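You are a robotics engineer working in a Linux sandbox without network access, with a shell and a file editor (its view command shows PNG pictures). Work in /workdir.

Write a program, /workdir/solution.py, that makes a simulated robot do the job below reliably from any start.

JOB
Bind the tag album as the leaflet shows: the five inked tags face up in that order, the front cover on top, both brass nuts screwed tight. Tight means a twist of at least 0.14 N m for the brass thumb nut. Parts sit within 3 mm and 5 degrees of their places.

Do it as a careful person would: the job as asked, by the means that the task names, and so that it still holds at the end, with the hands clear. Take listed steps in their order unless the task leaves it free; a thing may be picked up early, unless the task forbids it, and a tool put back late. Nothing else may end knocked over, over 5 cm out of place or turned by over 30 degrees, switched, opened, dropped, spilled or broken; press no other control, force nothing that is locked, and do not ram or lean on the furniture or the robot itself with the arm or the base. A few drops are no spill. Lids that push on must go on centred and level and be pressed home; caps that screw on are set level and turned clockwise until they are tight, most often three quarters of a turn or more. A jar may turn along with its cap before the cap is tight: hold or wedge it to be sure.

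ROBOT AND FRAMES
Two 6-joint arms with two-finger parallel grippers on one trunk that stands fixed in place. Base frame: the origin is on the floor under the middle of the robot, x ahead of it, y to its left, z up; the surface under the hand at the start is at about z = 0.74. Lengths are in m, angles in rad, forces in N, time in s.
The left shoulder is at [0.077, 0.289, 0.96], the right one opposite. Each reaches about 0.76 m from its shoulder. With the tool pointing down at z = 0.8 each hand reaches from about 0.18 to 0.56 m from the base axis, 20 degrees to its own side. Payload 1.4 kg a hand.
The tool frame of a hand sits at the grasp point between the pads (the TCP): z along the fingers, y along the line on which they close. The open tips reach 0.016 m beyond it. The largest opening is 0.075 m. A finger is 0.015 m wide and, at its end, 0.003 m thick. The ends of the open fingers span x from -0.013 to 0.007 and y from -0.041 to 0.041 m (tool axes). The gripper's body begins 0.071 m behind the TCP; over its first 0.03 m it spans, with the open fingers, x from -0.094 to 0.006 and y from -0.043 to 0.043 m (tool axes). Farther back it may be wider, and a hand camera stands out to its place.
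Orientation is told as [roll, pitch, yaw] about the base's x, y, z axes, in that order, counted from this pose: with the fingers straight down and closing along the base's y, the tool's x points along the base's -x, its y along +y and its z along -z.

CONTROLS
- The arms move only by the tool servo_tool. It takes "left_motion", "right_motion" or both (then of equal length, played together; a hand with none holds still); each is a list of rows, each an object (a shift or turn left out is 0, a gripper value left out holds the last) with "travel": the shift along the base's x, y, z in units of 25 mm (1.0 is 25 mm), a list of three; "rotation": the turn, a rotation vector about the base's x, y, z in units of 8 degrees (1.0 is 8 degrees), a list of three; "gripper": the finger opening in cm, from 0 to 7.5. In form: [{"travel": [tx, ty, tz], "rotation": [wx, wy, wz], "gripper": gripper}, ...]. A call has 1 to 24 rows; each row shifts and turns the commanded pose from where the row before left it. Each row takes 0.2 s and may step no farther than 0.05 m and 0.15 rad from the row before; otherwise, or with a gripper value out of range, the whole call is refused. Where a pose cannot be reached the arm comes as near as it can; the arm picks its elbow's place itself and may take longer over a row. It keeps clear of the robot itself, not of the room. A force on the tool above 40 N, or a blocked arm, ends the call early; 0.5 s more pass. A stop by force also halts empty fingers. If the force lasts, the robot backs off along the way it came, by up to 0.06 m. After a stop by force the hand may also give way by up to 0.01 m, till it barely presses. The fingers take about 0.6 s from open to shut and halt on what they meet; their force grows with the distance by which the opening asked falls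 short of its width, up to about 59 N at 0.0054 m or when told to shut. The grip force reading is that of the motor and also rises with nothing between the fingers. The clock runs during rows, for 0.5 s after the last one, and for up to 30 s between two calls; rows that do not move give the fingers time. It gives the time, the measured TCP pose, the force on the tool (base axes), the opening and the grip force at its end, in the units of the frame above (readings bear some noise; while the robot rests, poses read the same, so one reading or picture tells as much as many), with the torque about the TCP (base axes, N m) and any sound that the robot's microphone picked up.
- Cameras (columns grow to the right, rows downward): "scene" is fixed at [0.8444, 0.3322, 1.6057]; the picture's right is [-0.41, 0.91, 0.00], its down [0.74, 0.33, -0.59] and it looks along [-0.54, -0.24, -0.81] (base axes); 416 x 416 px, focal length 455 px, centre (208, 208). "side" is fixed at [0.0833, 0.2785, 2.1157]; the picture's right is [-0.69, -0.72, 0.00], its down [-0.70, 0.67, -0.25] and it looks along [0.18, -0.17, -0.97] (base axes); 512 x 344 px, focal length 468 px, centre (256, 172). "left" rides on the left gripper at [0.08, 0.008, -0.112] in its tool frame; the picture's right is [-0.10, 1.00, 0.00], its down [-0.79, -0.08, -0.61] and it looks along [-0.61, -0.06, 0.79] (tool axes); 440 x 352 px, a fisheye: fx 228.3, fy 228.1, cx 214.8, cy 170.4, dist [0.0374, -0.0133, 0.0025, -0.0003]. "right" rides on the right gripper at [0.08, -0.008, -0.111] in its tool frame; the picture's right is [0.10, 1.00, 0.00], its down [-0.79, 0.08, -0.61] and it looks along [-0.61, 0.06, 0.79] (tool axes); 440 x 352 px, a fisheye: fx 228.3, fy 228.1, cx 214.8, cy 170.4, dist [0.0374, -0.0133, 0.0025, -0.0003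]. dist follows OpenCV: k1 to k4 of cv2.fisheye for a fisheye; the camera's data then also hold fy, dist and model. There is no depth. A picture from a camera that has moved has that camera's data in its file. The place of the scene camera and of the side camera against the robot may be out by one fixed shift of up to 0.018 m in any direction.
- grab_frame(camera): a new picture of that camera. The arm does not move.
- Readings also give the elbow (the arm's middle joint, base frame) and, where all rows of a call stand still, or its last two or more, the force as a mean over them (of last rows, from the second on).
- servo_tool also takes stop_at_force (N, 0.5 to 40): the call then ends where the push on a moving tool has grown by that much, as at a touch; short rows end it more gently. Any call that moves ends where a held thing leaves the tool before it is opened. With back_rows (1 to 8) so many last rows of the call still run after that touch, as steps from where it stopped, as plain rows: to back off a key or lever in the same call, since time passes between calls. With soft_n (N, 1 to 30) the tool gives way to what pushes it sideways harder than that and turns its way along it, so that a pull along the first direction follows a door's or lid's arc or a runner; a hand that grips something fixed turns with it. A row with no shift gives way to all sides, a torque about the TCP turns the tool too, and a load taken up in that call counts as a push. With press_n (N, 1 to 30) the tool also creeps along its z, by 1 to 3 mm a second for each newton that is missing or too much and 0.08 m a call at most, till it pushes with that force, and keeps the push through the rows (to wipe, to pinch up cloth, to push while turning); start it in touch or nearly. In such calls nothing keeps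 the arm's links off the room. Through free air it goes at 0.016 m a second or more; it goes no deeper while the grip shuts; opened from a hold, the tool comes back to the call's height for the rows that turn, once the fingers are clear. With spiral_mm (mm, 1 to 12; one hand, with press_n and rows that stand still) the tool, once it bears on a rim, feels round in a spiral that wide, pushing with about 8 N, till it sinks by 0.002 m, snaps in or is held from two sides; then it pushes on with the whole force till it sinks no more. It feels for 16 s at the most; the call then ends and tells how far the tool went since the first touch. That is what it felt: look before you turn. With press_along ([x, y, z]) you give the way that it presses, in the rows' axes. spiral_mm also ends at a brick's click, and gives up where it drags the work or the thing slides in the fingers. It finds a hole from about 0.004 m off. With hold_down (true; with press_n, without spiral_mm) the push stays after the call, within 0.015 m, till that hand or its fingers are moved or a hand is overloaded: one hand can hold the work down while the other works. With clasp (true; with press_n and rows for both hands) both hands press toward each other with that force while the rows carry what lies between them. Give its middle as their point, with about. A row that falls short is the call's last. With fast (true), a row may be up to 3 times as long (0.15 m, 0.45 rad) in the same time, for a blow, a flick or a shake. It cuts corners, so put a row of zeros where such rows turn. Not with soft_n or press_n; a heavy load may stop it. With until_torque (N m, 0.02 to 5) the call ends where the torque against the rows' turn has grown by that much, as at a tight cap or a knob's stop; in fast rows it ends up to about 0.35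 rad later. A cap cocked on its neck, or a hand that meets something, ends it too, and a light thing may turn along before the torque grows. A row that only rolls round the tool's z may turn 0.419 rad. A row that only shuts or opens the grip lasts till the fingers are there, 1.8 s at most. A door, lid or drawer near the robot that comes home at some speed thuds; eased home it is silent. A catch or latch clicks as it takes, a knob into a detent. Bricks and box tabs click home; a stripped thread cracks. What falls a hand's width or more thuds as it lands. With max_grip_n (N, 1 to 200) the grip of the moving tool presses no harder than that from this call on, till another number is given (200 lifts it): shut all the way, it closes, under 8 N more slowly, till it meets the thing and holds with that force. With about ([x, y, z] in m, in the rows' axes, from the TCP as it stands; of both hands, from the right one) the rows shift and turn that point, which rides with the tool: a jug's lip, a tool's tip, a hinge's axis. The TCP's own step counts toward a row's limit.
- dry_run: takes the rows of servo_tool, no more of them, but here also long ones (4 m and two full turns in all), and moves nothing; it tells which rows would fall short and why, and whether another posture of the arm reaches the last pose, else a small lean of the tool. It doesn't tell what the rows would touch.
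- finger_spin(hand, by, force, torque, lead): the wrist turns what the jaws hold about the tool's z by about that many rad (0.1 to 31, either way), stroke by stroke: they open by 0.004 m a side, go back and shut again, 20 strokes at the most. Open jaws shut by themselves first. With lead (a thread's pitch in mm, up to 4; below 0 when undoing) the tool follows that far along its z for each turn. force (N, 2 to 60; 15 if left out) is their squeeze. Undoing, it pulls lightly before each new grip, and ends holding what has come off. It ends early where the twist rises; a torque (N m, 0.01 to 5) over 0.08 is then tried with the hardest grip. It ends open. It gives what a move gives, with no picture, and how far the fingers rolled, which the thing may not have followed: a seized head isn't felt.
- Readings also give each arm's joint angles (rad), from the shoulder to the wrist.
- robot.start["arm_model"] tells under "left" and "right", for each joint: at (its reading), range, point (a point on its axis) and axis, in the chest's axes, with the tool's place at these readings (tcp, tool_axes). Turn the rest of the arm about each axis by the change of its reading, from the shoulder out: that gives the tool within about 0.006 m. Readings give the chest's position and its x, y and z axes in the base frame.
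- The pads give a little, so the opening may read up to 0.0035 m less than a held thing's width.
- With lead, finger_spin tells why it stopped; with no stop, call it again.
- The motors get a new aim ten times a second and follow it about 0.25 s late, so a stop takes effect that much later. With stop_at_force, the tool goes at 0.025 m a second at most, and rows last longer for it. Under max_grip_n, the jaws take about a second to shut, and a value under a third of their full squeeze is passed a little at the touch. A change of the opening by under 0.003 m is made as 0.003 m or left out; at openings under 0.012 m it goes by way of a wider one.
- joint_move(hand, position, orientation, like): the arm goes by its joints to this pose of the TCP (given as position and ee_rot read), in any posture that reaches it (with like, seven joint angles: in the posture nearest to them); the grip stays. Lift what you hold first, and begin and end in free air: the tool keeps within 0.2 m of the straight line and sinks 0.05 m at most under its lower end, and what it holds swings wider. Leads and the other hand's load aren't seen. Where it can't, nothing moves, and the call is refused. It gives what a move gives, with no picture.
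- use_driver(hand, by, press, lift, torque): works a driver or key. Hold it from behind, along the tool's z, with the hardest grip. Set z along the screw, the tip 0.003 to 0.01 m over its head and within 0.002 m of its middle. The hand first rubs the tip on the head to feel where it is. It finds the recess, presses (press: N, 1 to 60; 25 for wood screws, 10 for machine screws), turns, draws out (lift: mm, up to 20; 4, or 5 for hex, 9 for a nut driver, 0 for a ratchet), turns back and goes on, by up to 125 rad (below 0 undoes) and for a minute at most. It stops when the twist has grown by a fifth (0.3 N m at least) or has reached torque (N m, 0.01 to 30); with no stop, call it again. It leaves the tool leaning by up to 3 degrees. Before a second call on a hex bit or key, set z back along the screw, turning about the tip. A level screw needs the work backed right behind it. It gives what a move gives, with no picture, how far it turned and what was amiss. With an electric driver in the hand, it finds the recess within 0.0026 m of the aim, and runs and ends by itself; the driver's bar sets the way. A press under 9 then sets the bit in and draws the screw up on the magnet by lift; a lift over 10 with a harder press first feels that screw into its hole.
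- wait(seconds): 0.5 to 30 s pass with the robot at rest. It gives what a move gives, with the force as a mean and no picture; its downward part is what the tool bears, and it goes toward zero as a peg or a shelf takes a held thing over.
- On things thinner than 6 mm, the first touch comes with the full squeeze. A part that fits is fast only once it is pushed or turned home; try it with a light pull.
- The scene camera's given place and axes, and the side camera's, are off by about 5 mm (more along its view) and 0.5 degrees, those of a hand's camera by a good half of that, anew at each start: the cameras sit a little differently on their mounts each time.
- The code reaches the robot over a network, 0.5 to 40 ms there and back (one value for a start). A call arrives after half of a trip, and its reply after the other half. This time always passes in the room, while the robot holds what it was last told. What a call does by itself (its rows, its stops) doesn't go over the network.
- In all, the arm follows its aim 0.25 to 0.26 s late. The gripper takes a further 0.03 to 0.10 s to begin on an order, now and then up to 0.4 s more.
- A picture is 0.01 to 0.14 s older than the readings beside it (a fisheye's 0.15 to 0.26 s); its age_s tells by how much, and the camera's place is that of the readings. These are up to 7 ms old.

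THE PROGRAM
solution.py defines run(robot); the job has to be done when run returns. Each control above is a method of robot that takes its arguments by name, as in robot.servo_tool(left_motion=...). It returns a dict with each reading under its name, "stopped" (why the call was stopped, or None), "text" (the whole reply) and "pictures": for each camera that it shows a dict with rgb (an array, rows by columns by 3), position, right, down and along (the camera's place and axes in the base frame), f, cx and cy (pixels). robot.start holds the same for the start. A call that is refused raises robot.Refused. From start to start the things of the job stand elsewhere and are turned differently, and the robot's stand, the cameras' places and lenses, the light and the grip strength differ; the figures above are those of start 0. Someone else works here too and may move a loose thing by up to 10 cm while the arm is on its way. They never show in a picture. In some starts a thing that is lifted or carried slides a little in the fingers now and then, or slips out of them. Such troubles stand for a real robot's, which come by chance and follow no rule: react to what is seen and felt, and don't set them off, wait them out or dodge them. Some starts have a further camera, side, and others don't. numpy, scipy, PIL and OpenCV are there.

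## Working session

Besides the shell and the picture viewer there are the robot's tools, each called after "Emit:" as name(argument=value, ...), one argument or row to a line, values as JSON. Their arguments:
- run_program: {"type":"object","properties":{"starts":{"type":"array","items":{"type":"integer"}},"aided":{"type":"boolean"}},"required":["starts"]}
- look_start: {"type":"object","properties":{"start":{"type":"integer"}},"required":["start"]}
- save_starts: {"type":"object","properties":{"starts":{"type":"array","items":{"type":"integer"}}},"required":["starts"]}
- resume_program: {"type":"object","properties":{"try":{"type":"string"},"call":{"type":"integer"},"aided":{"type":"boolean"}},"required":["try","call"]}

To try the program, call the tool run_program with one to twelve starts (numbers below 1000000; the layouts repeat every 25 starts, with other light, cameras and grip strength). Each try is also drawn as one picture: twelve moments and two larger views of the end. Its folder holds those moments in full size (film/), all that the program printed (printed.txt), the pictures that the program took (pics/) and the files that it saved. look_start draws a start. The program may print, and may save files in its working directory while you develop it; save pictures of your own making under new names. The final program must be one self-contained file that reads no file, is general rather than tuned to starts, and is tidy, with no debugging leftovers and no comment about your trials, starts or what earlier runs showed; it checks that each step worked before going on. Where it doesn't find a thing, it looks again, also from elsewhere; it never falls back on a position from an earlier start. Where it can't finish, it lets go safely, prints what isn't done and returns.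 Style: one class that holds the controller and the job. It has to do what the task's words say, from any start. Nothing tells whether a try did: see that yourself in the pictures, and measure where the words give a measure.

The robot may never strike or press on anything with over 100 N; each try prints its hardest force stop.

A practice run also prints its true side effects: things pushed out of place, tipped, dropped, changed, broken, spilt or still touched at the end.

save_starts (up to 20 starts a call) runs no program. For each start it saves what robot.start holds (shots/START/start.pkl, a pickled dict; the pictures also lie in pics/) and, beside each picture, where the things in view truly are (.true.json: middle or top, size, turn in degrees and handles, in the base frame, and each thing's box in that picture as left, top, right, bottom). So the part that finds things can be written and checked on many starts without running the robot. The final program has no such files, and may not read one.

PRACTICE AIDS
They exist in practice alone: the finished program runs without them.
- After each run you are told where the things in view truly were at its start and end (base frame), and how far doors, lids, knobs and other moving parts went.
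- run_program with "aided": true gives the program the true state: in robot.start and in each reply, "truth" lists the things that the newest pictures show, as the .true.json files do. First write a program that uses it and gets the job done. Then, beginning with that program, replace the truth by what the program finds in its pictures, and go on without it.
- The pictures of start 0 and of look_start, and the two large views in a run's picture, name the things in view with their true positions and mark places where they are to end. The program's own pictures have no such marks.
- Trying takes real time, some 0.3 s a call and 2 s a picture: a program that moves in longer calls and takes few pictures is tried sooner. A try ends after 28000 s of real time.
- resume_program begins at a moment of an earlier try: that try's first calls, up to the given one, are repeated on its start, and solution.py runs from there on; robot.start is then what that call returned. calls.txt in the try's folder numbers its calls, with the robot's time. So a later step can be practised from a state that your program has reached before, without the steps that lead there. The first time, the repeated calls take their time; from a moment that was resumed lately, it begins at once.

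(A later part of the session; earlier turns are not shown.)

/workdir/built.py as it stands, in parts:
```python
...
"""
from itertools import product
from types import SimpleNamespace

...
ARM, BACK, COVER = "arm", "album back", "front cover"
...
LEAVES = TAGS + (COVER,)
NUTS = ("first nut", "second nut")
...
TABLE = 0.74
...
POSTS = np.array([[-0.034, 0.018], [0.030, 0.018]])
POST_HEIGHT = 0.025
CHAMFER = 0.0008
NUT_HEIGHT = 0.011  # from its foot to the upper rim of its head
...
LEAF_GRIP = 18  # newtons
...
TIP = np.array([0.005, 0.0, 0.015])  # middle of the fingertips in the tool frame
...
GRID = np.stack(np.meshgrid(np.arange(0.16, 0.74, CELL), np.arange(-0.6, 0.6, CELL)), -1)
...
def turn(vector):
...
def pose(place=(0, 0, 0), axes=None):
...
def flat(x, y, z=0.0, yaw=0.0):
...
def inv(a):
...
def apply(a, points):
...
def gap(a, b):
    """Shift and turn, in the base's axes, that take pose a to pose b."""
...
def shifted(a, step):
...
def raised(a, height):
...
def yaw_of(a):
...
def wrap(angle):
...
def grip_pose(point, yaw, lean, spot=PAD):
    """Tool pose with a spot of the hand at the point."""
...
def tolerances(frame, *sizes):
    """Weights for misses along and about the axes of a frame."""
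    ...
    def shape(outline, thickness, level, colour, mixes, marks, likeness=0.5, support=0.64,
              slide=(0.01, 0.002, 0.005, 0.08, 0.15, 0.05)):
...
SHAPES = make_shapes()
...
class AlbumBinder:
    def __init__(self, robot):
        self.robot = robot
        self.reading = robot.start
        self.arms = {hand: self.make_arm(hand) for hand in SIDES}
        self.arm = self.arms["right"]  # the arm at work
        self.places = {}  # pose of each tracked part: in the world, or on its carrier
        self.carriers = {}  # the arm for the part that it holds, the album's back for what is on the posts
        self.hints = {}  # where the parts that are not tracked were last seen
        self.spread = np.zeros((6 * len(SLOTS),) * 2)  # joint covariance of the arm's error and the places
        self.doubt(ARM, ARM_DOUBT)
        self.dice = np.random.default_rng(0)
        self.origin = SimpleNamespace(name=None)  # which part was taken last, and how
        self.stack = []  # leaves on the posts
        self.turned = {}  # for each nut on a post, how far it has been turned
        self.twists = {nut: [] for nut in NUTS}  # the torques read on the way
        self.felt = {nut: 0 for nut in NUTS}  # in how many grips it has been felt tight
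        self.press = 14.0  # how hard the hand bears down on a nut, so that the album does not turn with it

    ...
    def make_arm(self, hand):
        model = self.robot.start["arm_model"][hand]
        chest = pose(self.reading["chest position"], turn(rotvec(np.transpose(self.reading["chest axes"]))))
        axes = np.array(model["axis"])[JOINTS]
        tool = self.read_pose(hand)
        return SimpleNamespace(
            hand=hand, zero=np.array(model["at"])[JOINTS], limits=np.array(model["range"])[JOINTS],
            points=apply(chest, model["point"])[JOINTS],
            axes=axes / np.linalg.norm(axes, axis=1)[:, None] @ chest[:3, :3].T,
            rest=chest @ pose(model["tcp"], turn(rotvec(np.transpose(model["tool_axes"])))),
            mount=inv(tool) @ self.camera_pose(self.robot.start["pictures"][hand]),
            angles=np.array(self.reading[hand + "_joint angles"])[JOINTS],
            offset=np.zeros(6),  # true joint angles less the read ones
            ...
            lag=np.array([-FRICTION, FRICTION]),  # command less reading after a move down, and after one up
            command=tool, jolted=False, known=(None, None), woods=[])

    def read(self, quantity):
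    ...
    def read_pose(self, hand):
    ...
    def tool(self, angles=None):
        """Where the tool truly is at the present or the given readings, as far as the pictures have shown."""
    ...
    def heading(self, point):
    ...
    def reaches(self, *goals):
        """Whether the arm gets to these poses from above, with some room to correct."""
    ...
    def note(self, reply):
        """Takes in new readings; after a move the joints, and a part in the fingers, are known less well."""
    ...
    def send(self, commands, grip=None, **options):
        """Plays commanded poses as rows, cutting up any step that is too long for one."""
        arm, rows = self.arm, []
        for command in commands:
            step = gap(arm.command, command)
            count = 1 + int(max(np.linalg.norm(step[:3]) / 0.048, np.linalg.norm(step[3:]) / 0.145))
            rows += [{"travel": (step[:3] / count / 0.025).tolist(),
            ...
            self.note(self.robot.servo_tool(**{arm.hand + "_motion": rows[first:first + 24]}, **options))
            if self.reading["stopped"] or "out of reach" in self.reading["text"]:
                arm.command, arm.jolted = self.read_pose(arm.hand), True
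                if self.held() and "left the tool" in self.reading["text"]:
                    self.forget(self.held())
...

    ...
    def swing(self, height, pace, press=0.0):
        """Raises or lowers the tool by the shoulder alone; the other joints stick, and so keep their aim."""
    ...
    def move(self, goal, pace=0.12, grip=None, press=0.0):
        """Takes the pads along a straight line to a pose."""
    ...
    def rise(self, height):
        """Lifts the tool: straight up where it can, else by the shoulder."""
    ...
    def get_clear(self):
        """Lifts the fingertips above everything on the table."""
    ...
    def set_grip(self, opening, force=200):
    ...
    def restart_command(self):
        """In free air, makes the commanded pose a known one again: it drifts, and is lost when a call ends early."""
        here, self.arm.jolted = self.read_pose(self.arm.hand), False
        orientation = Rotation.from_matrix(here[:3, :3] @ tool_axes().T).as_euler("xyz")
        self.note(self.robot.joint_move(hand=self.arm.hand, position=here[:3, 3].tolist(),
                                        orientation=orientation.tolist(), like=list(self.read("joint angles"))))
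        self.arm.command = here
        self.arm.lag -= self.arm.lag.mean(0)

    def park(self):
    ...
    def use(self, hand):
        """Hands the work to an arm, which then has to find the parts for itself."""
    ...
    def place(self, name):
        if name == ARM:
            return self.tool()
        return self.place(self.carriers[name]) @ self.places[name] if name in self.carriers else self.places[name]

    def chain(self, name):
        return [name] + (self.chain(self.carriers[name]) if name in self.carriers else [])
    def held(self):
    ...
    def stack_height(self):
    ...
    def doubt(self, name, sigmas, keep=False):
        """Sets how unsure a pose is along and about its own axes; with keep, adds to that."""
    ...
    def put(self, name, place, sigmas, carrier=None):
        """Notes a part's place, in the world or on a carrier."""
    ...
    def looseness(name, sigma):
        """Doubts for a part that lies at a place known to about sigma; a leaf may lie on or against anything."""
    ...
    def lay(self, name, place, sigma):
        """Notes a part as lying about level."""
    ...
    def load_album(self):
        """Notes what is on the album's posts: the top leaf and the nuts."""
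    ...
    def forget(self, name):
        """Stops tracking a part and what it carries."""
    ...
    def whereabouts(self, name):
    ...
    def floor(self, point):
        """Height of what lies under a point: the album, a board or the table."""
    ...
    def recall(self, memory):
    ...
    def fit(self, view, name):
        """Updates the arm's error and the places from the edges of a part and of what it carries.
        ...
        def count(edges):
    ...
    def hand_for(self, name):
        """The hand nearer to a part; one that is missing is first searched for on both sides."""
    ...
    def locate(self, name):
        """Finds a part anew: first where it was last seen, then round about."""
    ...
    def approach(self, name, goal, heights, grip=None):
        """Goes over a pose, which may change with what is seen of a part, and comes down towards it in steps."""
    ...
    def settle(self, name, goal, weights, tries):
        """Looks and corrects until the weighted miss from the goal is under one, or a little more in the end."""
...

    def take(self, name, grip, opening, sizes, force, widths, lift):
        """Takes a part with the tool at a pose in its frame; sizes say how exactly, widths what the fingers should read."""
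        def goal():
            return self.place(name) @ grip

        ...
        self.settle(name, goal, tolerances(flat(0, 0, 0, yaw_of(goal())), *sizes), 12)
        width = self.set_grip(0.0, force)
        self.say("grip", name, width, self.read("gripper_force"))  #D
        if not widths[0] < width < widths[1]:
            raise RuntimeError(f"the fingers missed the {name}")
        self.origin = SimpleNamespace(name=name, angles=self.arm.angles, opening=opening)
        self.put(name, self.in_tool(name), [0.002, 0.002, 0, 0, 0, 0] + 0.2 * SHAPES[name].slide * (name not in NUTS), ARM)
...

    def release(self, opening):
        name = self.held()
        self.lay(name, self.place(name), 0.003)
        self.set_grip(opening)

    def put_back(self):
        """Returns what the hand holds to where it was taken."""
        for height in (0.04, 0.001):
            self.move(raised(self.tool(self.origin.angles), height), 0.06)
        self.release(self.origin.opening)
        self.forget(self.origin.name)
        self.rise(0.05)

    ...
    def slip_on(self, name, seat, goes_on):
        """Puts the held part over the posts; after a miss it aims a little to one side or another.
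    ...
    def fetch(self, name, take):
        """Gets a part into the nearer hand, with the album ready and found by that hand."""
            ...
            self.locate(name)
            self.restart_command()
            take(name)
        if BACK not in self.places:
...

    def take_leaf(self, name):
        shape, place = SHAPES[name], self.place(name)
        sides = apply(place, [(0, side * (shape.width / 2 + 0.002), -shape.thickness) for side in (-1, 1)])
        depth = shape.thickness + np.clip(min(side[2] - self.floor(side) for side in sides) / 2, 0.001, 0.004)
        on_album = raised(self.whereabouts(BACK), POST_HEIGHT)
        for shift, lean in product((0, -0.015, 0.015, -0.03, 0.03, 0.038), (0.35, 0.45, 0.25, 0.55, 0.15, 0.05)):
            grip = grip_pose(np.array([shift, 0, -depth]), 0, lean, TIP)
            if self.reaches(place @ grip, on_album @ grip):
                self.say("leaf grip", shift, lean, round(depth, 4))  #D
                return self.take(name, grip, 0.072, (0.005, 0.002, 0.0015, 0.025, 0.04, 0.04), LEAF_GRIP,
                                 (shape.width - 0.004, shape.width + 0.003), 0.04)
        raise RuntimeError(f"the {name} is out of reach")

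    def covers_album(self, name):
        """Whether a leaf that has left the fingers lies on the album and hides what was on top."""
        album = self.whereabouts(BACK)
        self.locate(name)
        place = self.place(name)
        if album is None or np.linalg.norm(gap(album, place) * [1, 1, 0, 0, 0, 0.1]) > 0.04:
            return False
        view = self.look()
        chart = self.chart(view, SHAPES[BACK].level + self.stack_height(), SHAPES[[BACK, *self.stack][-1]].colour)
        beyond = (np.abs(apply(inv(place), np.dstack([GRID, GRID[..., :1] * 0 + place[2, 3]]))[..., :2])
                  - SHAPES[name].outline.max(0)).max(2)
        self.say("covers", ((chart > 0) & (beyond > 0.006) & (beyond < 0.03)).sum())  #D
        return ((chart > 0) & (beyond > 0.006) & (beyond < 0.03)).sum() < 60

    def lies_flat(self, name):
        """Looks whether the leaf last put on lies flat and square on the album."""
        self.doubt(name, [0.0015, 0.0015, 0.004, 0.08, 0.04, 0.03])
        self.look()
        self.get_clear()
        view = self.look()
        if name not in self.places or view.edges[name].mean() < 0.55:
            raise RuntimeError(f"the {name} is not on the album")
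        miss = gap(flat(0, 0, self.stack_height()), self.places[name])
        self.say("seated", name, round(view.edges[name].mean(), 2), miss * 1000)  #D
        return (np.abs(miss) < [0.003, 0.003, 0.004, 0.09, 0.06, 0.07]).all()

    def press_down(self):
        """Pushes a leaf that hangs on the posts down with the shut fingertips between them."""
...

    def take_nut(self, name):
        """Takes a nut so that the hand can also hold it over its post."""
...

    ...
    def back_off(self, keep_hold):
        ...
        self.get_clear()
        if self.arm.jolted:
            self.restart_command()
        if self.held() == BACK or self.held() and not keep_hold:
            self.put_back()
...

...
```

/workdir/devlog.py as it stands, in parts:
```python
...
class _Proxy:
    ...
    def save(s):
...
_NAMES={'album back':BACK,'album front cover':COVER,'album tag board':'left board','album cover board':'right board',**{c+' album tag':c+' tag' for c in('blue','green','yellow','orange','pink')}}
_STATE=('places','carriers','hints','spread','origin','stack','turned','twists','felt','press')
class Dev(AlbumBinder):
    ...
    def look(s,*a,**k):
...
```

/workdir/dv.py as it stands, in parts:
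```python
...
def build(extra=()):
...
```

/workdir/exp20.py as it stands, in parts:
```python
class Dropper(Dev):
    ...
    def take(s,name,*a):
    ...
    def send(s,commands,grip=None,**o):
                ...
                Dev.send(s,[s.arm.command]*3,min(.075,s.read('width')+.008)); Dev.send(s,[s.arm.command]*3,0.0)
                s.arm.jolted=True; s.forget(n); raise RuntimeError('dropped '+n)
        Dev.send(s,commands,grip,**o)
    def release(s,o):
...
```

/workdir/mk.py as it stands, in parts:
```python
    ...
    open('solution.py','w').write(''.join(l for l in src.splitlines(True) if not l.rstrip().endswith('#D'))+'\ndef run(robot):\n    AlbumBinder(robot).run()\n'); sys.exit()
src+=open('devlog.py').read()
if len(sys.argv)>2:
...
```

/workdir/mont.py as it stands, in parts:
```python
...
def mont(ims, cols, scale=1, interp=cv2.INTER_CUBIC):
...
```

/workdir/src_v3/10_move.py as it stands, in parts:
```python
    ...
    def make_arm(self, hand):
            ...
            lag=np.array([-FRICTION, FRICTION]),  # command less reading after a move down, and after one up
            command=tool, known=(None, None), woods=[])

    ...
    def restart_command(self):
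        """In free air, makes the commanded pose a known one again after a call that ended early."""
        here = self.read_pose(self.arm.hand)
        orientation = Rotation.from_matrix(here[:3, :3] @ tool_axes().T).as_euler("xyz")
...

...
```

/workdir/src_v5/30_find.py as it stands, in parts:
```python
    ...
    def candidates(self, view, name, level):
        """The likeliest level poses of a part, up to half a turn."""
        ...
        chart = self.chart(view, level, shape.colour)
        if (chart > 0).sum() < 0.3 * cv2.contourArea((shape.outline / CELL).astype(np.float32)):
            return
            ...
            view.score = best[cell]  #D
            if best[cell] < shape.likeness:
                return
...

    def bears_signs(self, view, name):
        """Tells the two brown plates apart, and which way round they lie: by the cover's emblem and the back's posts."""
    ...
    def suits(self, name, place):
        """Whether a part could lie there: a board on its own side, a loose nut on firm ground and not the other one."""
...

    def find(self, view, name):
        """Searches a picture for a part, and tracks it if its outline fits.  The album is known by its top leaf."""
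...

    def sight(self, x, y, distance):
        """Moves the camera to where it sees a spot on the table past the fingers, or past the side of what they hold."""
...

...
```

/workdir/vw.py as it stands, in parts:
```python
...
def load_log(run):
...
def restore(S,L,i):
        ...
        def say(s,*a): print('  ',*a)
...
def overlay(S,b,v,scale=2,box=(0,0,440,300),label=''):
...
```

```bash
cd /workdir && python - <<'EOF'
def sub(f,a,b):
    s=open(f).read(); assert s.count(a)==1,(f,a,s.count(a)); open(f,'w').write(s.replace(a,b))
F='src/30_find.py'
s=open(F).read()
a=s.index('    def find(self'); b=s.index('    def sight(')
s=s[:a]+'''    def fallen(self, name):
        """Whether a leaf that is neither held nor bound has been in the fingers, and so may lie anyhow."""
        return name in LEAVES and name == self.origin.name and name not in (self.held(), *self.stack)

    def try_place(self, view, name, top, place):
        """Fits a part from a guess of its place; returns its edges if the part on top of it looks right."""
        self.put(name, place, self.looseness(name, 0.003 + self.stack_height() / 8 * (name == BACK)))
        if name == BACK:
            self.load_album()
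        edges = self.fit(view, name)
        met = edges[top]
        self.say("try", name, round(float(view.score), 2), len(met), round(np.mean(met), 2) if len(met) else 0, round(self.place(name)[2, 1], 2))  #D
        if len(met) > 0.35 * len(SHAPES[top].marks) and met.mean() > SHAPES[top].support:
            if top not in (BACK, COVER) or self.bears_signs(view, top):
                return edges
        return None

    def find(self, view, name):
        """Searches a picture for a part, and tracks it if its outline fits.  The album is known by its top leaf."""
        top = self.stack[-1] if name == BACK and self.stack else name
        height = self.stack_height() if name == BACK else 0
        levels = [SHAPES[name].level + height]
        if name in NUTS and self.stack:
            levels += [TABLE + NUT_HEIGHT, SHAPES[BACK].level + self.stack_height() + NUT_HEIGHT]
        flips = (0, np.pi) if top in (BACK, COVER) else (0,)
        tilts = (0, 0.2, -0.2, 0.4, -0.4, 0.6, -0.6) if self.fallen(name) else (0,)
        last_yaw, memory = yaw_of(self.hints.get(name, np.eye(4))), self.memory()
        for place in (place for level in levels for place in self.candidates(view, top, level)):
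            yaw, fits = last_yaw + wrap(2 * (yaw_of(place) - last_yaw)) / 2, []
            for flip, tilt in product(flips, tilts) if self.suits(top, place) else ():
                guess = flat(*place[:2, 3], place[2, 3] - height, yaw + flip) @ pose(axes=turn((tilt, 0, 0)))
                edges = self.try_place(view, name, top, guess)
                if edges:
                    fits.append((edges[top].mean() - 0.1 * abs(tilt), edges, self.memory()))
                self.recall(memory)
            if fits:
                _, edges, memory = max(fits, key=lambda fit: fit[0])
                self.recall(memory)
                return view.edges.update(edges)

'''+s[b:]
open(F,'w').write(s)
sub(F,'if best[cell] < shape.likeness:','if best[cell] < shape.likeness * (0.6 if self.fallen(name) else 1):')
sub(F,'if (chart > 0).sum() < 0.3 * cv2','if (chart > 0).sum() < 0.25 * cv2')
EOF
export OMP_NUM_THREADS=1; cat > f3.py <<'EOF'
from vw import *
import time
S=build(); ims=[]
for a in sys.argv[1:]:
    r,idx=a.split(':'); L=load_log(r)
    for i in map(int,idx.split(',')):
        b,v,m=restore(S,L,i); n=b.origin.name; b.forget(n); b.hints[n]=S.flat(0,0,0,0); t=time.time(); out=[]; b.say=lambda *a:out.append(a)
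        b.find(v,n); T=[t for t in L[i][2]['truth'] if n.split()[0] in t['name']][0]
        print(r,i,n,'%.1fs'%(time.time()-t),'true',T['centre'],T['yaw']+90,T['tilt'],'->',(np.round(b.place(n)[:3,3],3),round(np.degrees(S.yaw_of(b.place(n)))),np.degrees(np.arcsin(b.place(n)[2,:2])).round()) if n in b.places else None)
        print('    ',[x[2:] for x in out if x[0]=='try'][:8])
        ims.append(overlay(S,b,v,1.6,(100,0,340,170),f'{r[4:]} {i}'))
save('v/a.png',mont(ims,4))
EOF
python f3.py 030_start0:84 030_start1:175 030_start2:86 030_start4:79 030_start6:88,90,92,94 030_start7:80,84,86 030_start8:97 2>&1 | sed 's/np.float64//g'
```

```text
030_start0 84 blue tag 0.7s true [0.386, -0.01, 0.76] -4.0 27 -> (array([0.4 , 0.  , 0.76]), -1, array([-0., 27.]))
     [(0.48, 48, (0.6), (0.09)), (0.48, 48, (0.85), (0.34)), (0.48, 48, (0.4), (-0.18)), (0.48, 46, (1.0), (0.45)), (0.48, 48, (0.48), (-0.37)), (0.48, 45, (1.0), (0.5)), (0.48, 48, (0.6), (-0.59))]
030_start1 175 yellow tag 0.7s true [0.427, 0.03, 0.752] 0.0 0 -> (array([0.41, 0.03, 0.76]), 0, array([-1.,  1.]))
     [(0.73, 48, (0.79), (0.01)), (0.73, 48, (0.75), (0.08)), (0.73, 48, (0.75), (-0.07)), (0.73, 48, (0.69), (0.33)), (0.73, 48, (0.54), (-0.37)), (0.73, 48, (0.6), (0.51)), (0.73, 48, (0.65), (-0.54))]
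030_start2 86 blue tag 0.6s true [0.395, -0.011, 0.747] 1.0 0 -> (array([ 0.38, -0.01,  0.76]), 0, array([-1.,  1.]))
     [(0.75, 48, (0.9), (0.02)), (0.75, 48, (0.9), (0.06)), (0.75, 48, (0.9), (-0.03)), (0.75, 48, (0.92), (0.11)), (0.75, 48, (0.75), (-0.44)), (0.75, 48, (0.62), (0.49)), (0.75, 48, (0.73), (-0.52))]
030_start4 79 blue tag 0.6s true [0.419, 0.146, 0.76] 0.0 0 -> (array([0.4 , 0.14, 0.76]), -1, array([-0.,  0.]))
     [(0.85, 48, (0.98), (0.0)), (0.85, 48, (0.98), (0.03)), (0.85, 48, (0.98), (-0.03)), (0.85, 48, (0.96), (0.08)), (0.85, 48, (0.71), (-0.36)), (0.85, 48, (0.56), (0.49)), (0.85, 48, (0.71), (-0.5))]
030_start6 88 blue tag 0.6s true [0.368, -0.037, 0.762] -2.0 35 -> (array([ 0.38, -0.03,  0.76]), 0, array([ 0., 36.]))
     [(0.41, 48, (0.81), (0.04)), (0.41, 46, (0.83), (0.25)), (0.41, 48, (0.77), (-0.1)), (0.41, 48, (0.88), (0.51)), (0.41, 48, (0.77), (-0.43)), (0.41, 48, (0.98), (0.58)), (0.41, 48, (0.38), (-0.56))]
030_start6 90 blue tag 0.6s true [0.368, -0.037, 0.762] -2.0 35 -> (array([ 0.38, -0.02,  0.76]), 0, array([ 0., 36.]))
     [(0.43, 48, (0.5), (0.05)), (0.43, 48, (0.88), (0.25)), (0.43, 48, (0.48), (-0.19)), (0.43, 48, (0.88), (0.5)), (0.43, 48, (0.44), (-0.38)), (0.43, 48, (0.98), (0.59)), (0.43, 48, (0.42), (-0.56))]
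030_start6 92 blue tag 0.4s true [0.368, -0.037, 0.762] -2.0 35 -> None
     []
030_start6 94 blue tag 0.2s true [0.368, -0.037, 0.762] -2.0 35 -> None
     []
030_start7 80 blue tag 0.6s true [0.44, -0.045, 0.758] -1.0 38 -> (array([ 0.45, -0.04,  0.76]), -1, array([  1., -38.]))
     [(0.79, 45, (0.71), (-0.02)), (0.79, 44, (0.66), (0.11)), (0.79, 45, (0.73), (-0.19)), (0.79, 43, (0.6), (0.33)), (0.79, 47, (0.96), (-0.53)), (0.79, 46, (0.48), (0.58)), (0.79, 47, (0.98), (-0.61))]
030_start7 84 blue tag 0.6s true [0.44, -0.045, 0.758] -1.0 38 -> (array([ 0.43, -0.05,  0.76]), 0, array([ -1., -38.]))
     [(0.45, 48, (0.44), (-0.0)), (0.45, 48, (0.44), (0.2)), (0.45, 48, (0.46), (-0.2)), (0.45, 48, (0.44), (0.37)), (0.45, 48, (0.54), (-0.43)), (0.45, 48, (0.4), (0.57)), (0.45, 48, (1.0), (-0.61))]
030_start7 86 blue tag 0.7s true [0.44, -0.045, 0.758] -1.0 38 -> (array([ 0.43, -0.03,  0.76]), -1, array([  1., -36.]))
     [(0.44, 46, (0.52), (0.01)), (0.44, 44, (0.55), (0.2)), (0.44, 34, (0.29), (-0.21)), (0.44, 44, (0.52), (0.39)), (0.44, 48, (0.85), (-0.5)), (0.44, 48, (0.46), (0.57)), (0.44, 48, (0.98), (-0.59))]
030_start8 97 blue tag 0.7s true [0.367, 0.061, 0.741] 1.0 0 -> (array([0.36, 0.08, 0.76]), 1, array([-0.,  1.]))
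     [(0.73, 48, (1.0), (0.01)), (0.73, 48, (1.0), (0.06)), (0.73, 48, (1.0), (-0.04)), (0.73, 48, (1.0), (0.11)), (0.73, 48, (0.85), (-0.36)), (0.73, 48, (0.62), (0.53)), (0.73, 48, (0.75), (-0.54))]
```

View /workdir/v/a.png

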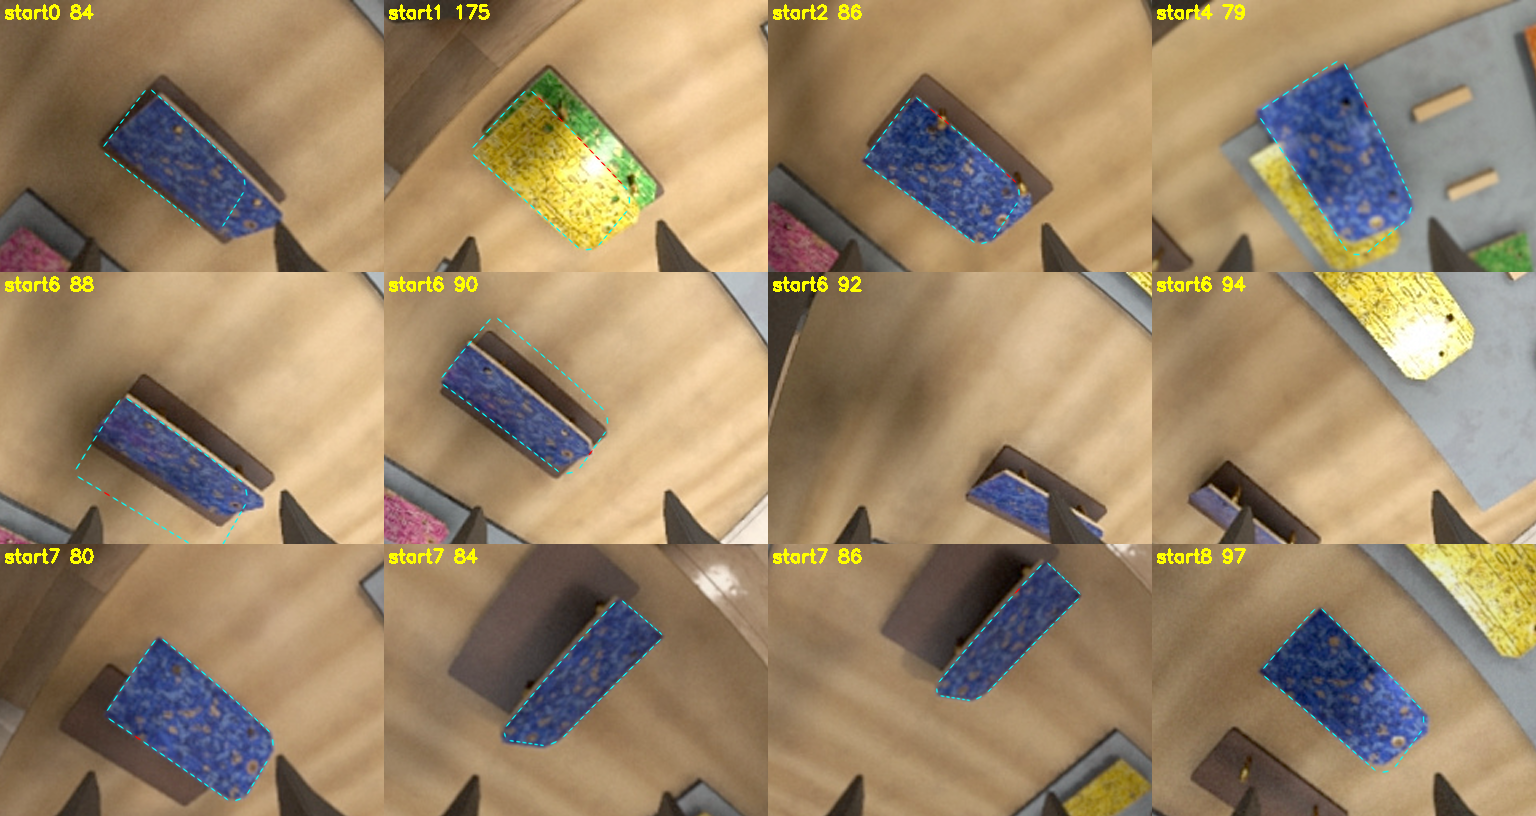

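```bash
cd /workdir && python - <<'EOF'
def sub(f,a,b):
    s=open(f).read(); assert s.count(a)==1,(f,a,s.count(a)); open(f,'w').write(s.replace(a,b))
H,M,E,F,J=['src/%s.py'%n for n in('00_head','10_move','20_see','30_find','40_job')]
sub(H,'''        self.origin = SimpleNamespace(name=None)  # which part was taken last, and how
''','''        self.origin = None  # how the part in the fingers was taken
        self.handled = set()  # leaves that the fingers have gone for; they may lie anyhow
''')
s=open(F).read(); a=s.index('    def fallen'); b=s.index('    def try_place'); open(F,'w').write(s[:a]+s[b:])
sub(F,'(0.6 if self.fallen(name) else 1)','(0.6 if name in self.handled else 1)')
sub(F,'if self.fallen(name) else (0,)','if name in self.handled else (0,)')
sub(E,'''            return self.tool()
        return self.place(self.carriers''','''            return self.tool()
        if name not in self.places:
            raise RuntimeError(f"the {name} is lost from sight")
        return self.place(self.carriers''')
sub(M,'''            if self.reading["stopped"] or "out of reach" in self.reading["text"]:
                arm.command, arm.jolted = self.read_pose(arm.hand), True
''','''            if self.reading["stopped"] or moving and "out of reach" in self.reading["text"]:
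                arm.command = self.read_pose(arm.hand)
''')
sub(M,'''        arm, rows = self.arm, []
        for command''','''        arm, rows = self.arm, []
        moving = commands[0] is not arm.command
        for command''')
sub(M,'''here, self.arm.jolted = self.read_pose(self.arm.hand), False''','''here = self.read_pose(self.arm.hand)''')
sub(M,'command=tool, jolted=False, known','command=tool, known')
sub(J,'''        if self.arm.jolted:
            self.restart_command()
''','''        self.restart_command()
''')
sub(J,'''    def take(self, name, grip, opening, sizes, force, widths, lift):
        """Takes a part with the tool at a pose in its frame; sizes say how exactly, widths what the fingers should read."""
''','''    def take(self, name, grip, opening, sizes, force, widths, lift, sink=0.0):
        """Takes a part with the tool at a pose in its frame, or after a light push down from there by sink.

        sizes say how exactly the tool has to stand, widths what the fingers should then read.
        """
''')
sub(J,'''        width = self.set_grip(0.0, force)
''','''        if sink:
            self.swing(-sink, 0.01, press=0.3)
        width = self.set_grip(0.0, force)
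''')
sub(J,'SimpleNamespace(name=name, angles=self.arm.angles, opening=opening)','SimpleNamespace(angles=self.arm.angles, opening=opening)')
sub(J,'''        for height in (0.04, 0.001):
            self.move(raised(self.tool(self.origin.angles), height), 0.06)
        self.release(self.origin.opening)
        self.forget(self.origin.name)
''','''        name = self.held()
        for height in (0.04, 0.001):
            self.move(raised(self.tool(self.origin.angles), height), 0.06)
        self.release(self.origin.opening)
        self.forget(name)
''')
s=open(J).read(); a=s.index('    def take_leaf'); b=s.index('    def take_nut')
s=s[:a]+'''    def take_leaf(self, name):
        """Takes a leaf by its long edges: deep from its slats, else with the fingertips down on what it lies on."""
        shape, place = SHAPES[name], self.place(name)
        if name in self.handled:
            depth, sink, sizes = -0.003, shape.thickness + 0.0035, (0.004, 0.0015, 0.0012, 0.012, 0.05, 0.03)
        else:
            depth, sink, sizes = shape.thickness + 0.004, 0.0, (0.005, 0.002, 0.0015, 0.025, 0.04, 0.04)
        self.handled.add(name)
        on_album = raised(self.whereabouts(BACK), POST_HEIGHT)
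        for shift, lean in product((0, -0.015, 0.015, -0.03, 0.03, 0.038), (0.35, 0.45, 0.25, 0.55, 0.15, 0.05)):
            grip = grip_pose(np.array([shift, 0, -depth]), 0, lean, TIP)
            if self.reaches(place @ grip, on_album @ grip):
                self.say("leaf grip", shift, lean, round(depth, 4))  #D
                return self.take(name, grip, shape.width + (0.011 if sink else 0.016), sizes, LEAF_GRIP,
                                 (shape.width - 0.004, shape.width + 0.003), 0.04, sink)
        raise RuntimeError(f"the {name} is out of reach")

    def rub(self, name, across, drag, level):
        """Sets the shut fingertips on a leaf, so far across it, and presses it down to a level while it drags it."""
        def goal():
            point = apply(self.place(name), [POSTS[:, 0].mean(), across, 0])
            return grip_pose(point, self.heading(point), 0.35, TIP)

        self.say("rub", name, across, drag, level)  #D
        self.approach(name, goal, (0.06, 0.02), 0.0)
        self.settle(name, lambda: raised(goal(), 0.008), tolerances(np.eye(4), 0.002, 0.0015, 0.003, 0.2, 0.2, 0.2), 12)
        start = goal()
        self.move(start, 0.02, press=1.0)
        self.move(shifted(start, np.r_[drag, level - apply(start, TIP)[2], 0, 0, 0]), 0.02, press=1.0)
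        self.rise(0.06)
        self.forget(name)

    def covers_album(self, name):
        """Whether a leaf that lies on the album hides what was on top, as it does when it is on the posts."""
        view, place = self.look(), self.place(name)
        chart = self.chart(view, SHAPES[BACK].level + self.stack_height(), SHAPES[[BACK, *self.stack][-1]].colour)
        cells = apply(inv(place), np.dstack([GRID, np.full(GRID.shape[:2], place[2, 3])]))
        beyond = (np.abs(cells[..., :2]) - SHAPES[name].outline.max(0)).max(2)
        self.say("covers", ((chart > 0) & (beyond > 0.006) & (beyond < 0.03)).sum())  #D
        return ((chart > 0) & (beyond > 0.006) & (beyond < 0.03)).sum() < 60

    def fell_home(self, name):
        """Sees to a leaf that is loose again until it lies about level; tells whether it is then on the posts.

        A steep one may hang on the posts' tips and is pressed down there; else it is drawn off what it leans on.
        """
        for attempt in range(5):
            self.use(self.hand_for(name))
            self.locate(name)
            place, album = self.place(name), self.whereabouts(BACK)
            near = album is not None and np.linalg.norm(gap(album, place) * [1, 1, 0, 0, 0, 0.1]) < 0.035
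            self.say("fell", name, near, place[2, :2] * 100, place[:3, 3] * 1000)  #D
            if abs(place[2, 1]) < 0.17:
                return near and self.covers_album(name)
            if near and place[2, 1] > 0 and attempt % 2 == 0:
                self.rub(name, 0.022, (0, 0), SHAPES[BACK].level + self.stack_height() + 0.004)
            else:
                self.rub(name, 0, -0.035 * np.sign(place[2, 1]) * place[:2, 1], self.floor(place[:3, 3]) + 0.002)
        raise RuntimeError(f"the {name} does not lie level")

    def lies_flat(self, name):
        """Looks whether the leaf last put on lies flat and square on the album."""
        self.doubt(name, [0.0015, 0.0015, 0.004, 0.08, 0.04, 0.03])
        self.look()
        self.get_clear()
        view = self.look()
        if name not in self.places or view.edges[name].mean() < 0.55:
            return False
        miss = gap(flat(0, 0, self.stack_height()), self.places[name])
        self.say("seated", name, round(view.edges[name].mean(), 2), miss * 1000)  #D
        return (np.abs(miss) < [0.003, 0.003, 0.004, 0.09, 0.06, 0.07]).all()

    def add_leaf(self, name):
        if self.held() or name not in self.handled or not self.fell_home(name):
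            self.fetch(name, self.take_leaf)
            self.slip_on(name, flat(0, 0, POST_HEIGHT - CHAMFER + SHAPES[name].thickness), self.leaf_goes_on)
            self.release(0.07)
        self.lay(BACK, flat(*self.place(name)[:2, 3], SHAPES[BACK].level, yaw_of(self.place(name))), 0.002)
        self.stack.append(name)
        try:
            self.load_album()
            if not self.lies_flat(name):
                raise RuntimeError(f"the {name} does not lie flat on the album")
        except RuntimeError:
            self.stack.pop()
            self.forget(BACK)
            raise
        self.handled.remove(name)
        self.load_album()

'''+s[b:]
open(J,'w').write(s)
sub('devlog.py',"'origin',","'origin','handled',")
sub('exp20.py',"s.arm.jolted=True; ","")
EOF
python mk.py exp20.py
```

```text
(no output)
```

```bash
cd /workdir && python - <<'EOF'
def sub(f,a,b):
    s=open(f).read(); assert s.count(a)==1,(f,a,s.count(a)); open(f,'w').write(s.replace(a,b))
H,M,E,F,J=['src/%s.py'%n for n in('00_head','10_move','20_see','30_find','40_job')]
sub(J,'''            if abs(place[2, 1]) < 0.17:
                return near and self.covers_album(name)
            if near and place[2, 1] > 0 and attempt % 2 == 0:
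''','''            level = abs(place[2, 1]) < 0.17
            home = level and near and self.covers_album(name)
            if level and (attempt or not home):
                return home
            if home or near and place[2, 1] > 0 and attempt % 2 == 0:
''')
sub(J,'''        A steep one may hang on the posts' tips and is pressed down there; else it is drawn off what it leans on.
''','''        One that may hang on the posts is pressed down there; one that leans is drawn off what it leans on.
''')
sub(M,'''        self.note(self.robot.joint_move(hand=self.arm.hand, position=here[:3, 3].tolist(),
                                        orientation=orientation.tolist(), like=list(self.read("joint angles"))))
        self.arm.command = here
        self.arm.lag -= self.arm.lag.mean(0)
''','''        with suppress(self.robot.Refused):
            self.note(self.robot.joint_move(hand=self.arm.hand, position=here[:3, 3].tolist(),
                                            orientation=orientation.tolist(), like=list(self.read("joint angles"))))
            self.arm.command = here
            self.arm.lag -= self.arm.lag.mean(0)
''')
sub(H,'from itertools import product\n','from contextlib import suppress\nfrom itertools import product\n')
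EOF
python mk.py exp20.py
```

```text
(no output)
```

Emit:
run_program(
  starts=[0,1,2,4,6,7,8,10],
  aided=true,
)

```text
start 0: the program ran to its end; ended at 368 s after 243 calls; force stops 0; side effects: none; picture: runs/031_start0/film.png
truly, at the start (base frame, m): album back middle [0.459, -0.012, 0.755], turned 113.0 degrees; blue album tag middle [0.346, 0.252, 0.757], turned -86.0 degrees; green album tag middle [0.483, 0.263, 0.757], turned -86.0 degrees; yellow album tag middle [0.352, 0.167, 0.757], turned -86.0 degrees; orange album tag middle [0.339, 0.338, 0.757], turned -86.0 degrees; pink album tag middle [0.363, -0.149, 0.757], turned -101.0 degrees; album front cover middle [0.347, -0.234, 0.758], turned -101.0 degrees; brass thumb nut middle [0.49, -0.189, 0.754], turned 150.0 degrees; brass thumb nut middle [0.458, -0.246, 0.754], turned 79.0 degrees; album tag board middle [0.407, 0.257, 0.748], turned -86.0 degrees; album cover board middle [0.407, -0.246, 0.748], turned -101.0 degrees; album leaflet middle [0.725, 0.075, 0.873], turned -94.0 degrees
truly, at the end (base frame, m): album back middle [0.39, -0.041, 0.755], turned -90.0 degrees; blue album tag middle [0.39, -0.041, 0.747], turned -90.0 degrees; green album tag middle [0.483, 0.263, 0.757], turned -86.0 degrees; yellow album tag middle [0.352, 0.167, 0.757], turned -86.0 degrees; orange album tag middle [0.339, 0.338, 0.757], turned -86.0 degrees; pink album tag middle [0.363, -0.149, 0.757], turned -101.0 degrees; album front cover middle [0.347, -0.234, 0.758], turned -101.0 degrees; brass thumb nut middle [0.49, -0.189, 0.754], turned 150.0 degrees; brass thumb nut middle [0.458, -0.246, 0.754], turned 79.0 degrees; album tag board middle [0.407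, 0.257, 0.748], turned -86.0 degrees; album cover board middle [0.407, -0.246, 0.748], turned -101.0 degrees
Mishap: dropped album back.
Mishap: dropped blue tag.
Mishap: the fingers missed the blue tag.
Mishap: the fingers missed the blue tag.
Mishap: the fingers missed the blue tag.
Mishap: the fingers missed the blue tag.
Mishap: the fingers missed the blue tag.
Mishap: the fingers missed the blue tag.
Mishap: the fingers missed the blue tag.
Mishap: the fingers missed the blue tag.
Not done: blue tag, green tag, yellow tag, orange tag, pink tag, front cover, first nut, second nut.
calls 244 pictures 86 cpu 31

start 1: the program ran to its end; ended at 464 s after 345 calls; force stops 0; side effects: none; picture: runs/031_start1/film.png
truly, at the start (base frame, m): album back middle [0.489, 0.073, 0.755], turned -8.0 degrees; blue album tag middle [0.488, 0.315, 0.757], turned -90.0 degrees; green album tag middle [0.626, 0.315, 0.757], turned -90.0 degrees; yellow album tag middle [0.488, 0.229, 0.757], turned -90.0 degrees; orange album tag middle [0.488, 0.401, 0.757], turned -90.0 degrees; pink album tag middle [0.491, -0.118, 0.757], turned -79.0 degrees; album front cover middle [0.508, -0.202, 0.758], turned -79.0 degrees; brass thumb nut middle [0.602, -0.102, 0.754], turned 101.0 degrees; brass thumb nut middle [0.616, -0.171, 0.754], turned 101.0 degrees; album tag board middle [0.55, 0.315, 0.748], turned -90.0 degrees; album cover board middle [0.569, -0.19, 0.748], turned -79.0 degrees
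truly, at the end (base frame, m): album back middle [0.413, 0.042, 0.755], turned -90.0 degrees; blue album tag middle [0.413, 0.042, 0.747], turned -90.0 degrees; green album tag middle [0.413, 0.041, 0.749], turned -90.0 degrees; yellow album tag middle [0.413, 0.042, 0.752], turned -90.0 degrees; orange album tag middle [0.413, 0.042, 0.754], turned -90.0 degrees; pink album tag middle [0.413, 0.042, 0.756], turned -90.0 degrees; album front cover middle [0.413, 0.041, 0.76], turned -90.0 degrees; brass thumb nut middle [0.602, -0.102, 0.754], turned 101.0 degrees; brass thumb nut middle [0.616, -0.171, 0.754], turned 101.0 degrees; album tag board middle [0.55, 0.315, 0.748], turned -90.0 degrees; album cover board middle [0.569, -0.19, 0.748], turned -79.0 degrees
Mishap: dropped green tag.
Mishap: dropped yellow tag.
Mishap: dropped pink tag.
Not done: first nut, second nut.
calls 346 pictures 155 cpu 39

start 2: the program ran to its end; ended at 460 s after 355 calls; force stops 0; side effects: none; picture: runs/031_start2/film.png
truly, at the start (base frame, m): album back middle [0.394, 0.023, 0.755], turned -46.0 degrees; blue album tag middle [0.36, 0.294, 0.757], turned -103.0 degrees; green album tag middle [0.495, 0.263, 0.757], turned -103.0 degrees; yellow album tag middle [0.341, 0.21, 0.757], turned -103.0 degrees; orange album tag middle [0.379, 0.378, 0.757], turned -103.0 degrees; pink album tag middle [0.359, -0.132, 0.757], turned -97.0 degrees; album front cover middle [0.348, -0.217, 0.758], turned -97.0 degrees; brass thumb nut middle [0.469, -0.152, 0.754], turned 83.0 degrees; brass thumb nut middle [0.46, -0.222, 0.754], turned 83.0 degrees; album cover board middle [0.409, -0.225, 0.748], turned -97.0 degrees; album tag board middle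 [0.421, 0.28, 0.748], turned -103.0 degrees
truly, at the end (base frame, m): album back middle [0.385, 0.001, 0.755], turned -88.0 degrees; blue album tag middle [0.385, 0.002, 0.747], turned -89.0 degrees; green album tag middle [0.385, 0.002, 0.749], turned -89.0 degrees; yellow album tag middle [0.385, 0.002, 0.752], turned -89.0 degrees; orange album tag middle [0.386, 0.001, 0.754], turned -88.0 degrees; pink album tag middle [0.386, 0.002, 0.756], turned -88.0 degrees; album front cover middle [0.386, 0.001, 0.76], turned -88.0 degrees; brass thumb nut middle [0.469, -0.152, 0.754], turned 83.0 degrees; brass thumb nut middle [0.46, -0.222, 0.754], turned 83.0 degrees; album tag board middle [0.421, 0.28, 0.748], turned -103.0 degrees; album cover board middle [0.409, -0.225, 0.748], turned -97.0 degrees
Mishap: dropped blue tag.
Mishap: dropped green tag.
Mishap: dropped pink tag.
Not done: first nut, second nut.
calls 356 pictures 161 cpu 38

start 4: the program ran to its end; ended at 1056 s after 637 calls; force stops 0; side effects: none; picture: runs/031_start4/film.png
truly, at the start (base frame, m): album back middle [0.462, -0.103, 0.755], turned 89.0 degrees; blue album tag middle [0.44, 0.213, 0.757], turned -88.0 degrees; green album tag middle [0.578, 0.217, 0.757], turned -88.0 degrees; yellow album tag middle [0.443, 0.127, 0.757], turned -88.0 degrees; orange album tag middle [0.438, 0.299, 0.757], turned -88.0 degrees; pink album tag middle [0.416, -0.256, 0.757], turned -85.0 degrees; album front cover middle [0.424, -0.342, 0.758], turned -85.0 degrees; brass thumb nut middle [0.515, -0.24, 0.754], turned -104.0 degrees; brass thumb nut middle [0.531, -0.306, 0.754], turned 80.0 degrees; album tag board middle [0.502, 0.215, 0.748],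 turned -88.0 degrees; album cover board middle [0.486, -0.336, 0.748], turned -85.0 degrees
truly, at the end (base frame, m): album back middle [0.381, -0.11, 0.755], turned -101.0 degrees; blue album tag middle [0.396, -0.085, 0.763], turned -101.0 degrees; green album tag middle [0.578, 0.217, 0.757], turned -88.0 degrees; yellow album tag middle [0.443, 0.127, 0.757], turned -88.0 degrees; orange album tag middle [0.438, 0.299, 0.757], turned -88.0 degrees; pink album tag middle [0.416, -0.256, 0.757], turned -85.0 degrees; album front cover middle [0.424, -0.342, 0.758], turned -85.0 degrees; brass thumb nut middle [0.515, -0.24, 0.754], turned -104.0 degrees; brass thumb nut middle [0.531, -0.306, 0.754], turned 80.0 degrees; album cover board middle [0.486, -0.336, 0.748], turned -85.0 degrees; album tag board middle [0.502, 0.215, 0.748], turned -88.0 degrees
Mishap: dropped blue tag.
Mishap: the left arm stopped early (stopped in row 5 (left hand): the held thing left the tool; the commanded pose is now the measured one).
Mishap: the blue tag does not lie level.
Mishap: the blue tag does not lie level.
Mishap: the blue tag does not lie level.
Mishap: the blue tag does not lie level.
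Mishap: the blue tag does not lie level.
Mishap: the blue tag does not lie level.
Mishap: the blue tag does not lie level.
Mishap: the blue tag is no longer where it was.
Not done: blue tag, green tag, yellow tag, orange tag, pink tag, front cover, first nut, second nut.
calls 638 pictures 249 cpu 62

start 6: the program ran to its end; ended at 900 s after 659 calls; force stops 0; side effects: none; picture: runs/031_start6/film.png
truly, at the start (base frame, m): album back middle [0.321, 0.014, 0.755], turned 68.0 degrees; blue album tag middle [0.31, 0.25, 0.757], turned -90.0 degrees; green album tag middle [0.448, 0.249, 0.757], turned -90.0 degrees; yellow album tag middle [0.31, 0.164, 0.757], turned -90.0 degrees; orange album tag middle [0.311, 0.336, 0.757], turned -90.0 degrees; pink album tag middle [0.335, -0.189, 0.757], turned -89.0 degrees; album front cover middle [0.336, -0.275, 0.758], turned -89.0 degrees; brass thumb nut middle [0.447, -0.193, 0.754], turned 91.0 degrees; brass thumb nut middle [0.448, -0.263, 0.754], turned 91.0 degrees; album tag board middle [0.372, 0.25, 0.748], turned -90.0 degrees; album cover board middle [0.398, -0.274, 0.748], turned -89.0 degrees; album leaflet middle [0.664, 0.106, 0.873], turned -77.0 degrees
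truly, at the end (base frame, m): album back middle [0.365, -0.035, 0.755], turned -91.0 degrees; blue album tag middle [0.365, -0.035, 0.747], turned -91.0 degrees; green album tag middle [0.366, -0.036, 0.749], turned -91.0 degrees; yellow album tag middle [0.365, -0.036, 0.752], turned -91.0 degrees; orange album tag middle [0.365, -0.036, 0.754], turned -91.0 degrees; pink album tag middle [0.366, -0.035, 0.756], turned -91.0 degrees; album front cover middle [0.365, -0.036, 0.76], turned -91.0 degrees; brass thumb nut middle [0.447, -0.193, 0.754], turned 91.0 degrees; brass thumb nut middle [0.448, -0.263, 0.754], turned 91.0 degrees; album tag board middle [0.372, 0.25, 0.748], turned -90.0 degrees; album cover board middle [0.398, -0.274, 0.748], turned -89.0 degrees
Mishap: dropped blue tag.
Mishap: the blue tag does not lie level.
Mishap: the blue tag does not lie level.
Mishap: the fingers missed the blue tag.
Mishap: the fingers missed the blue tag.
Mishap: dropped yellow tag.
Mishap: dropped orange tag.
Mishap: the orange tag does not lie level.
Mishap: the right arm stopped early (stopped in row 5 (right hand): the held thing left the tool; the commanded pose is now the measured one).
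Not done: first nut, second nut.
calls 660 pictures 280 cpu 67

start 7: the program ran to its end; ended at 950 s after 670 calls; force stops 0; side effects: none; picture: runs/031_start7/film.png
truly, at the start (base frame, m): album back middle [0.495, -0.047, 0.755], turned 106.0 degrees; blue album tag middle [0.509, 0.211, 0.757], turned -89.0 degrees; green album tag middle [0.647, 0.213, 0.757], turned -89.0 degrees; yellow album tag middle [0.51, 0.125, 0.757], turned -89.0 degrees; orange album tag middle [0.507, 0.297, 0.757], turned -89.0 degrees; pink album tag middle [0.523, -0.247, 0.757], turned -87.0 degrees; album front cover middle [0.526, -0.333, 0.758], turned -87.0 degrees; brass thumb nut middle [0.635, -0.248, 0.754], turned 93.0 degrees; brass thumb nut middle [0.638, -0.318, 0.754], turned 93.0 degrees; album cover board middle [0.588, -0.33, 0.748], turned -87.0 degrees
truly, at the end (base frame, m): album back middle [0.422, -0.172, 0.755], turned -94.0 degrees; blue album tag middle [0.435, -0.139, 0.759], turned -94.0 degrees; green album tag middle [0.647, 0.213, 0.757], turned -89.0 degrees; yellow album tag middle [0.51, 0.125, 0.757], turned -89.0 degrees; orange album tag middle [0.507, 0.297, 0.757], turned -89.0 degrees; pink album tag middle [0.523, -0.247, 0.757], turned -87.0 degrees; album front cover middle [0.526, -0.333, 0.758], turned -87.0 degrees; brass thumb nut middle [0.635, -0.248, 0.754], turned 93.0 degrees; brass thumb nut middle [0.638, -0.318, 0.754], turned 93.0 degrees; album cover board middle [0.588, -0.331, 0.748], turned -87.0 degrees; album tag board middle [0.571, 0.212, 0.748], turned -89.0 degrees
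Mishap: dropped blue tag.
Mishap: the blue tag does not lie level.
Mishap: the blue tag does not lie level.
Mishap: the blue tag does not lie level.
Mishap: the blue tag does not lie level.
Mishap: the blue tag does not lie level.
Mishap: the blue tag does not lie level.
Mishap: the blue tag does not lie level.
Mishap: the blue tag does not lie level.
Mishap: the blue tag does not lie level.
Not done: blue tag, green tag, yellow tag, orange tag, pink tag, front cover, first nut, second nut.
calls 671 pictures 269 cpu 63

start 8: the program ran to its end; ended at 716 s after 563 calls; force stops 1, the hardest at 40 N; side effects: none; picture: runs/031_start8/film.png
truly, at the start (base frame, m): album back middle [0.411, 0.06, 0.755], turned 80.0 degrees; blue album tag middle [0.345, 0.259, 0.757], turned -86.0 degrees; green album tag middle [0.483, 0.268, 0.757], turned -86.0 degrees; yellow album tag middle [0.35, 0.174, 0.757], turned -86.0 degrees; orange album tag middle [0.339, 0.345, 0.757], turned -86.0 degrees; pink album tag middle [0.372, -0.163, 0.757], turned -89.0 degrees; album front cover middle [0.374, -0.249, 0.758], turned -89.0 degrees; brass thumb nut middle [0.485, -0.167, 0.754], turned 91.0 degrees; brass thumb nut middle [0.491, -0.218, 0.754], turned 152.0 degrees; album tag board middle [0.407, 0.263, 0.748], turned -86.0 degrees; album cover board middle [0.436, -0.248, 0.748], turned -89.0 degrees
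truly, at the end (base frame, m): album back middle [0.367, -0.039, 0.755], turned -83.0 degrees; blue album tag middle [0.368, -0.04, 0.747], turned -83.0 degrees; green album tag middle [0.367, -0.04, 0.749], turned -83.0 degrees; yellow album tag middle [0.367, -0.04, 0.752], turned -83.0 degrees; orange album tag middle [0.367, -0.04, 0.754], turned -83.0 degrees; pink album tag middle [0.367, -0.039, 0.756], turned -83.0 degrees; album front cover middle [0.367, -0.04, 0.76], turned -83.0 degrees; brass thumb nut middle [0.485, -0.167, 0.754], turned 91.0 degrees; brass thumb nut middle [0.491, -0.218, 0.754], turned 152.0 degrees; album tag board middle [0.407, 0.263, 0.748], turned -86.0 degrees; album cover board middle [0.436, -0.248, 0.748], turned -89.0 degrees
Mishap: dropped album back.
Mishap: dropped blue tag.
Mishap: the green tag does not go onto the posts.
Mishap: dropped yellow tag.
Mishap: the right arm stopped early (stopped in row 7 (right hand): the held thing left the tool; the commanded pose is now the measured one).
Mishap: the right arm stopped early (stopped in row 11 (right hand): the force on the tool passed its limit at 40 N (the readings are from after the stop); the commanded pose is now the measured one).
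Mishap: dropped pink tag.
Not done: first nut, second nut.
calls 564 pictures 245 cpu 54

start 10: the program ran to its end; ended at 466 s after 362 calls; force stops 0; side effects: none; picture: runs/031_start10/film.png
truly, at the start (base frame, m): album back middle [0.338, 0.039, 0.755], turned 64.0 degrees; blue album tag middle [0.35, 0.258, 0.757], turned -86.0 degrees; green album tag middle [0.487, 0.269, 0.757], turned -86.0 degrees; yellow album tag middle [0.356, 0.172, 0.757], turned -86.0 degrees; orange album tag middle [0.343, 0.344, 0.757], turned -86.0 degrees; pink album tag middle [0.358, -0.155, 0.757], turned -87.0 degrees; album front cover middle [0.363, -0.241, 0.758], turned -87.0 degrees; brass thumb nut middle [0.485, -0.159, 0.754], turned -46.0 degrees; brass thumb nut middle [0.474, -0.225, 0.754], turned 93.0 degrees; album tag board middle [0.411, 0.263, 0.748], turned -86.0 degrees; album cover board middle [0.425, -0.238, 0.748], turned -87.0 degrees; album leaflet middle [0.689, 0.007, 0.873], turned -93.0 degrees
truly, at the end (base frame, m): album back middle [0.38, -0.034, 0.755], turned -89.0 degrees; blue album tag middle [0.381, -0.035, 0.747], turned -89.0 degrees; green album tag middle [0.38, -0.035, 0.749], turned -89.0 degrees; yellow album tag middle [0.38, -0.034, 0.752], turned -88.0 degrees; orange album tag middle [0.38, -0.035, 0.754], turned -89.0 degrees; pink album tag middle [0.38, -0.034, 0.756], turned -89.0 degrees; album front cover middle [0.38, -0.035, 0.76], turned -88.0 degrees; brass thumb nut middle [0.485, -0.159, 0.754], turned -46.0 degrees; brass thumb nut middle [0.474, -0.225, 0.754], turned 93.0 degrees; album cover board middle [0.425, -0.238, 0.748], turned -87.0 degrees; album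 tag board middle [0.411, 0.263, 0.748], turned -86.0 degrees
Mishap: dropped blue tag.
Mishap: dropped orange tag.
Mishap: dropped pink tag.
Not done: first nut, second nut.
calls 363 pictures 164 cpu 39
```

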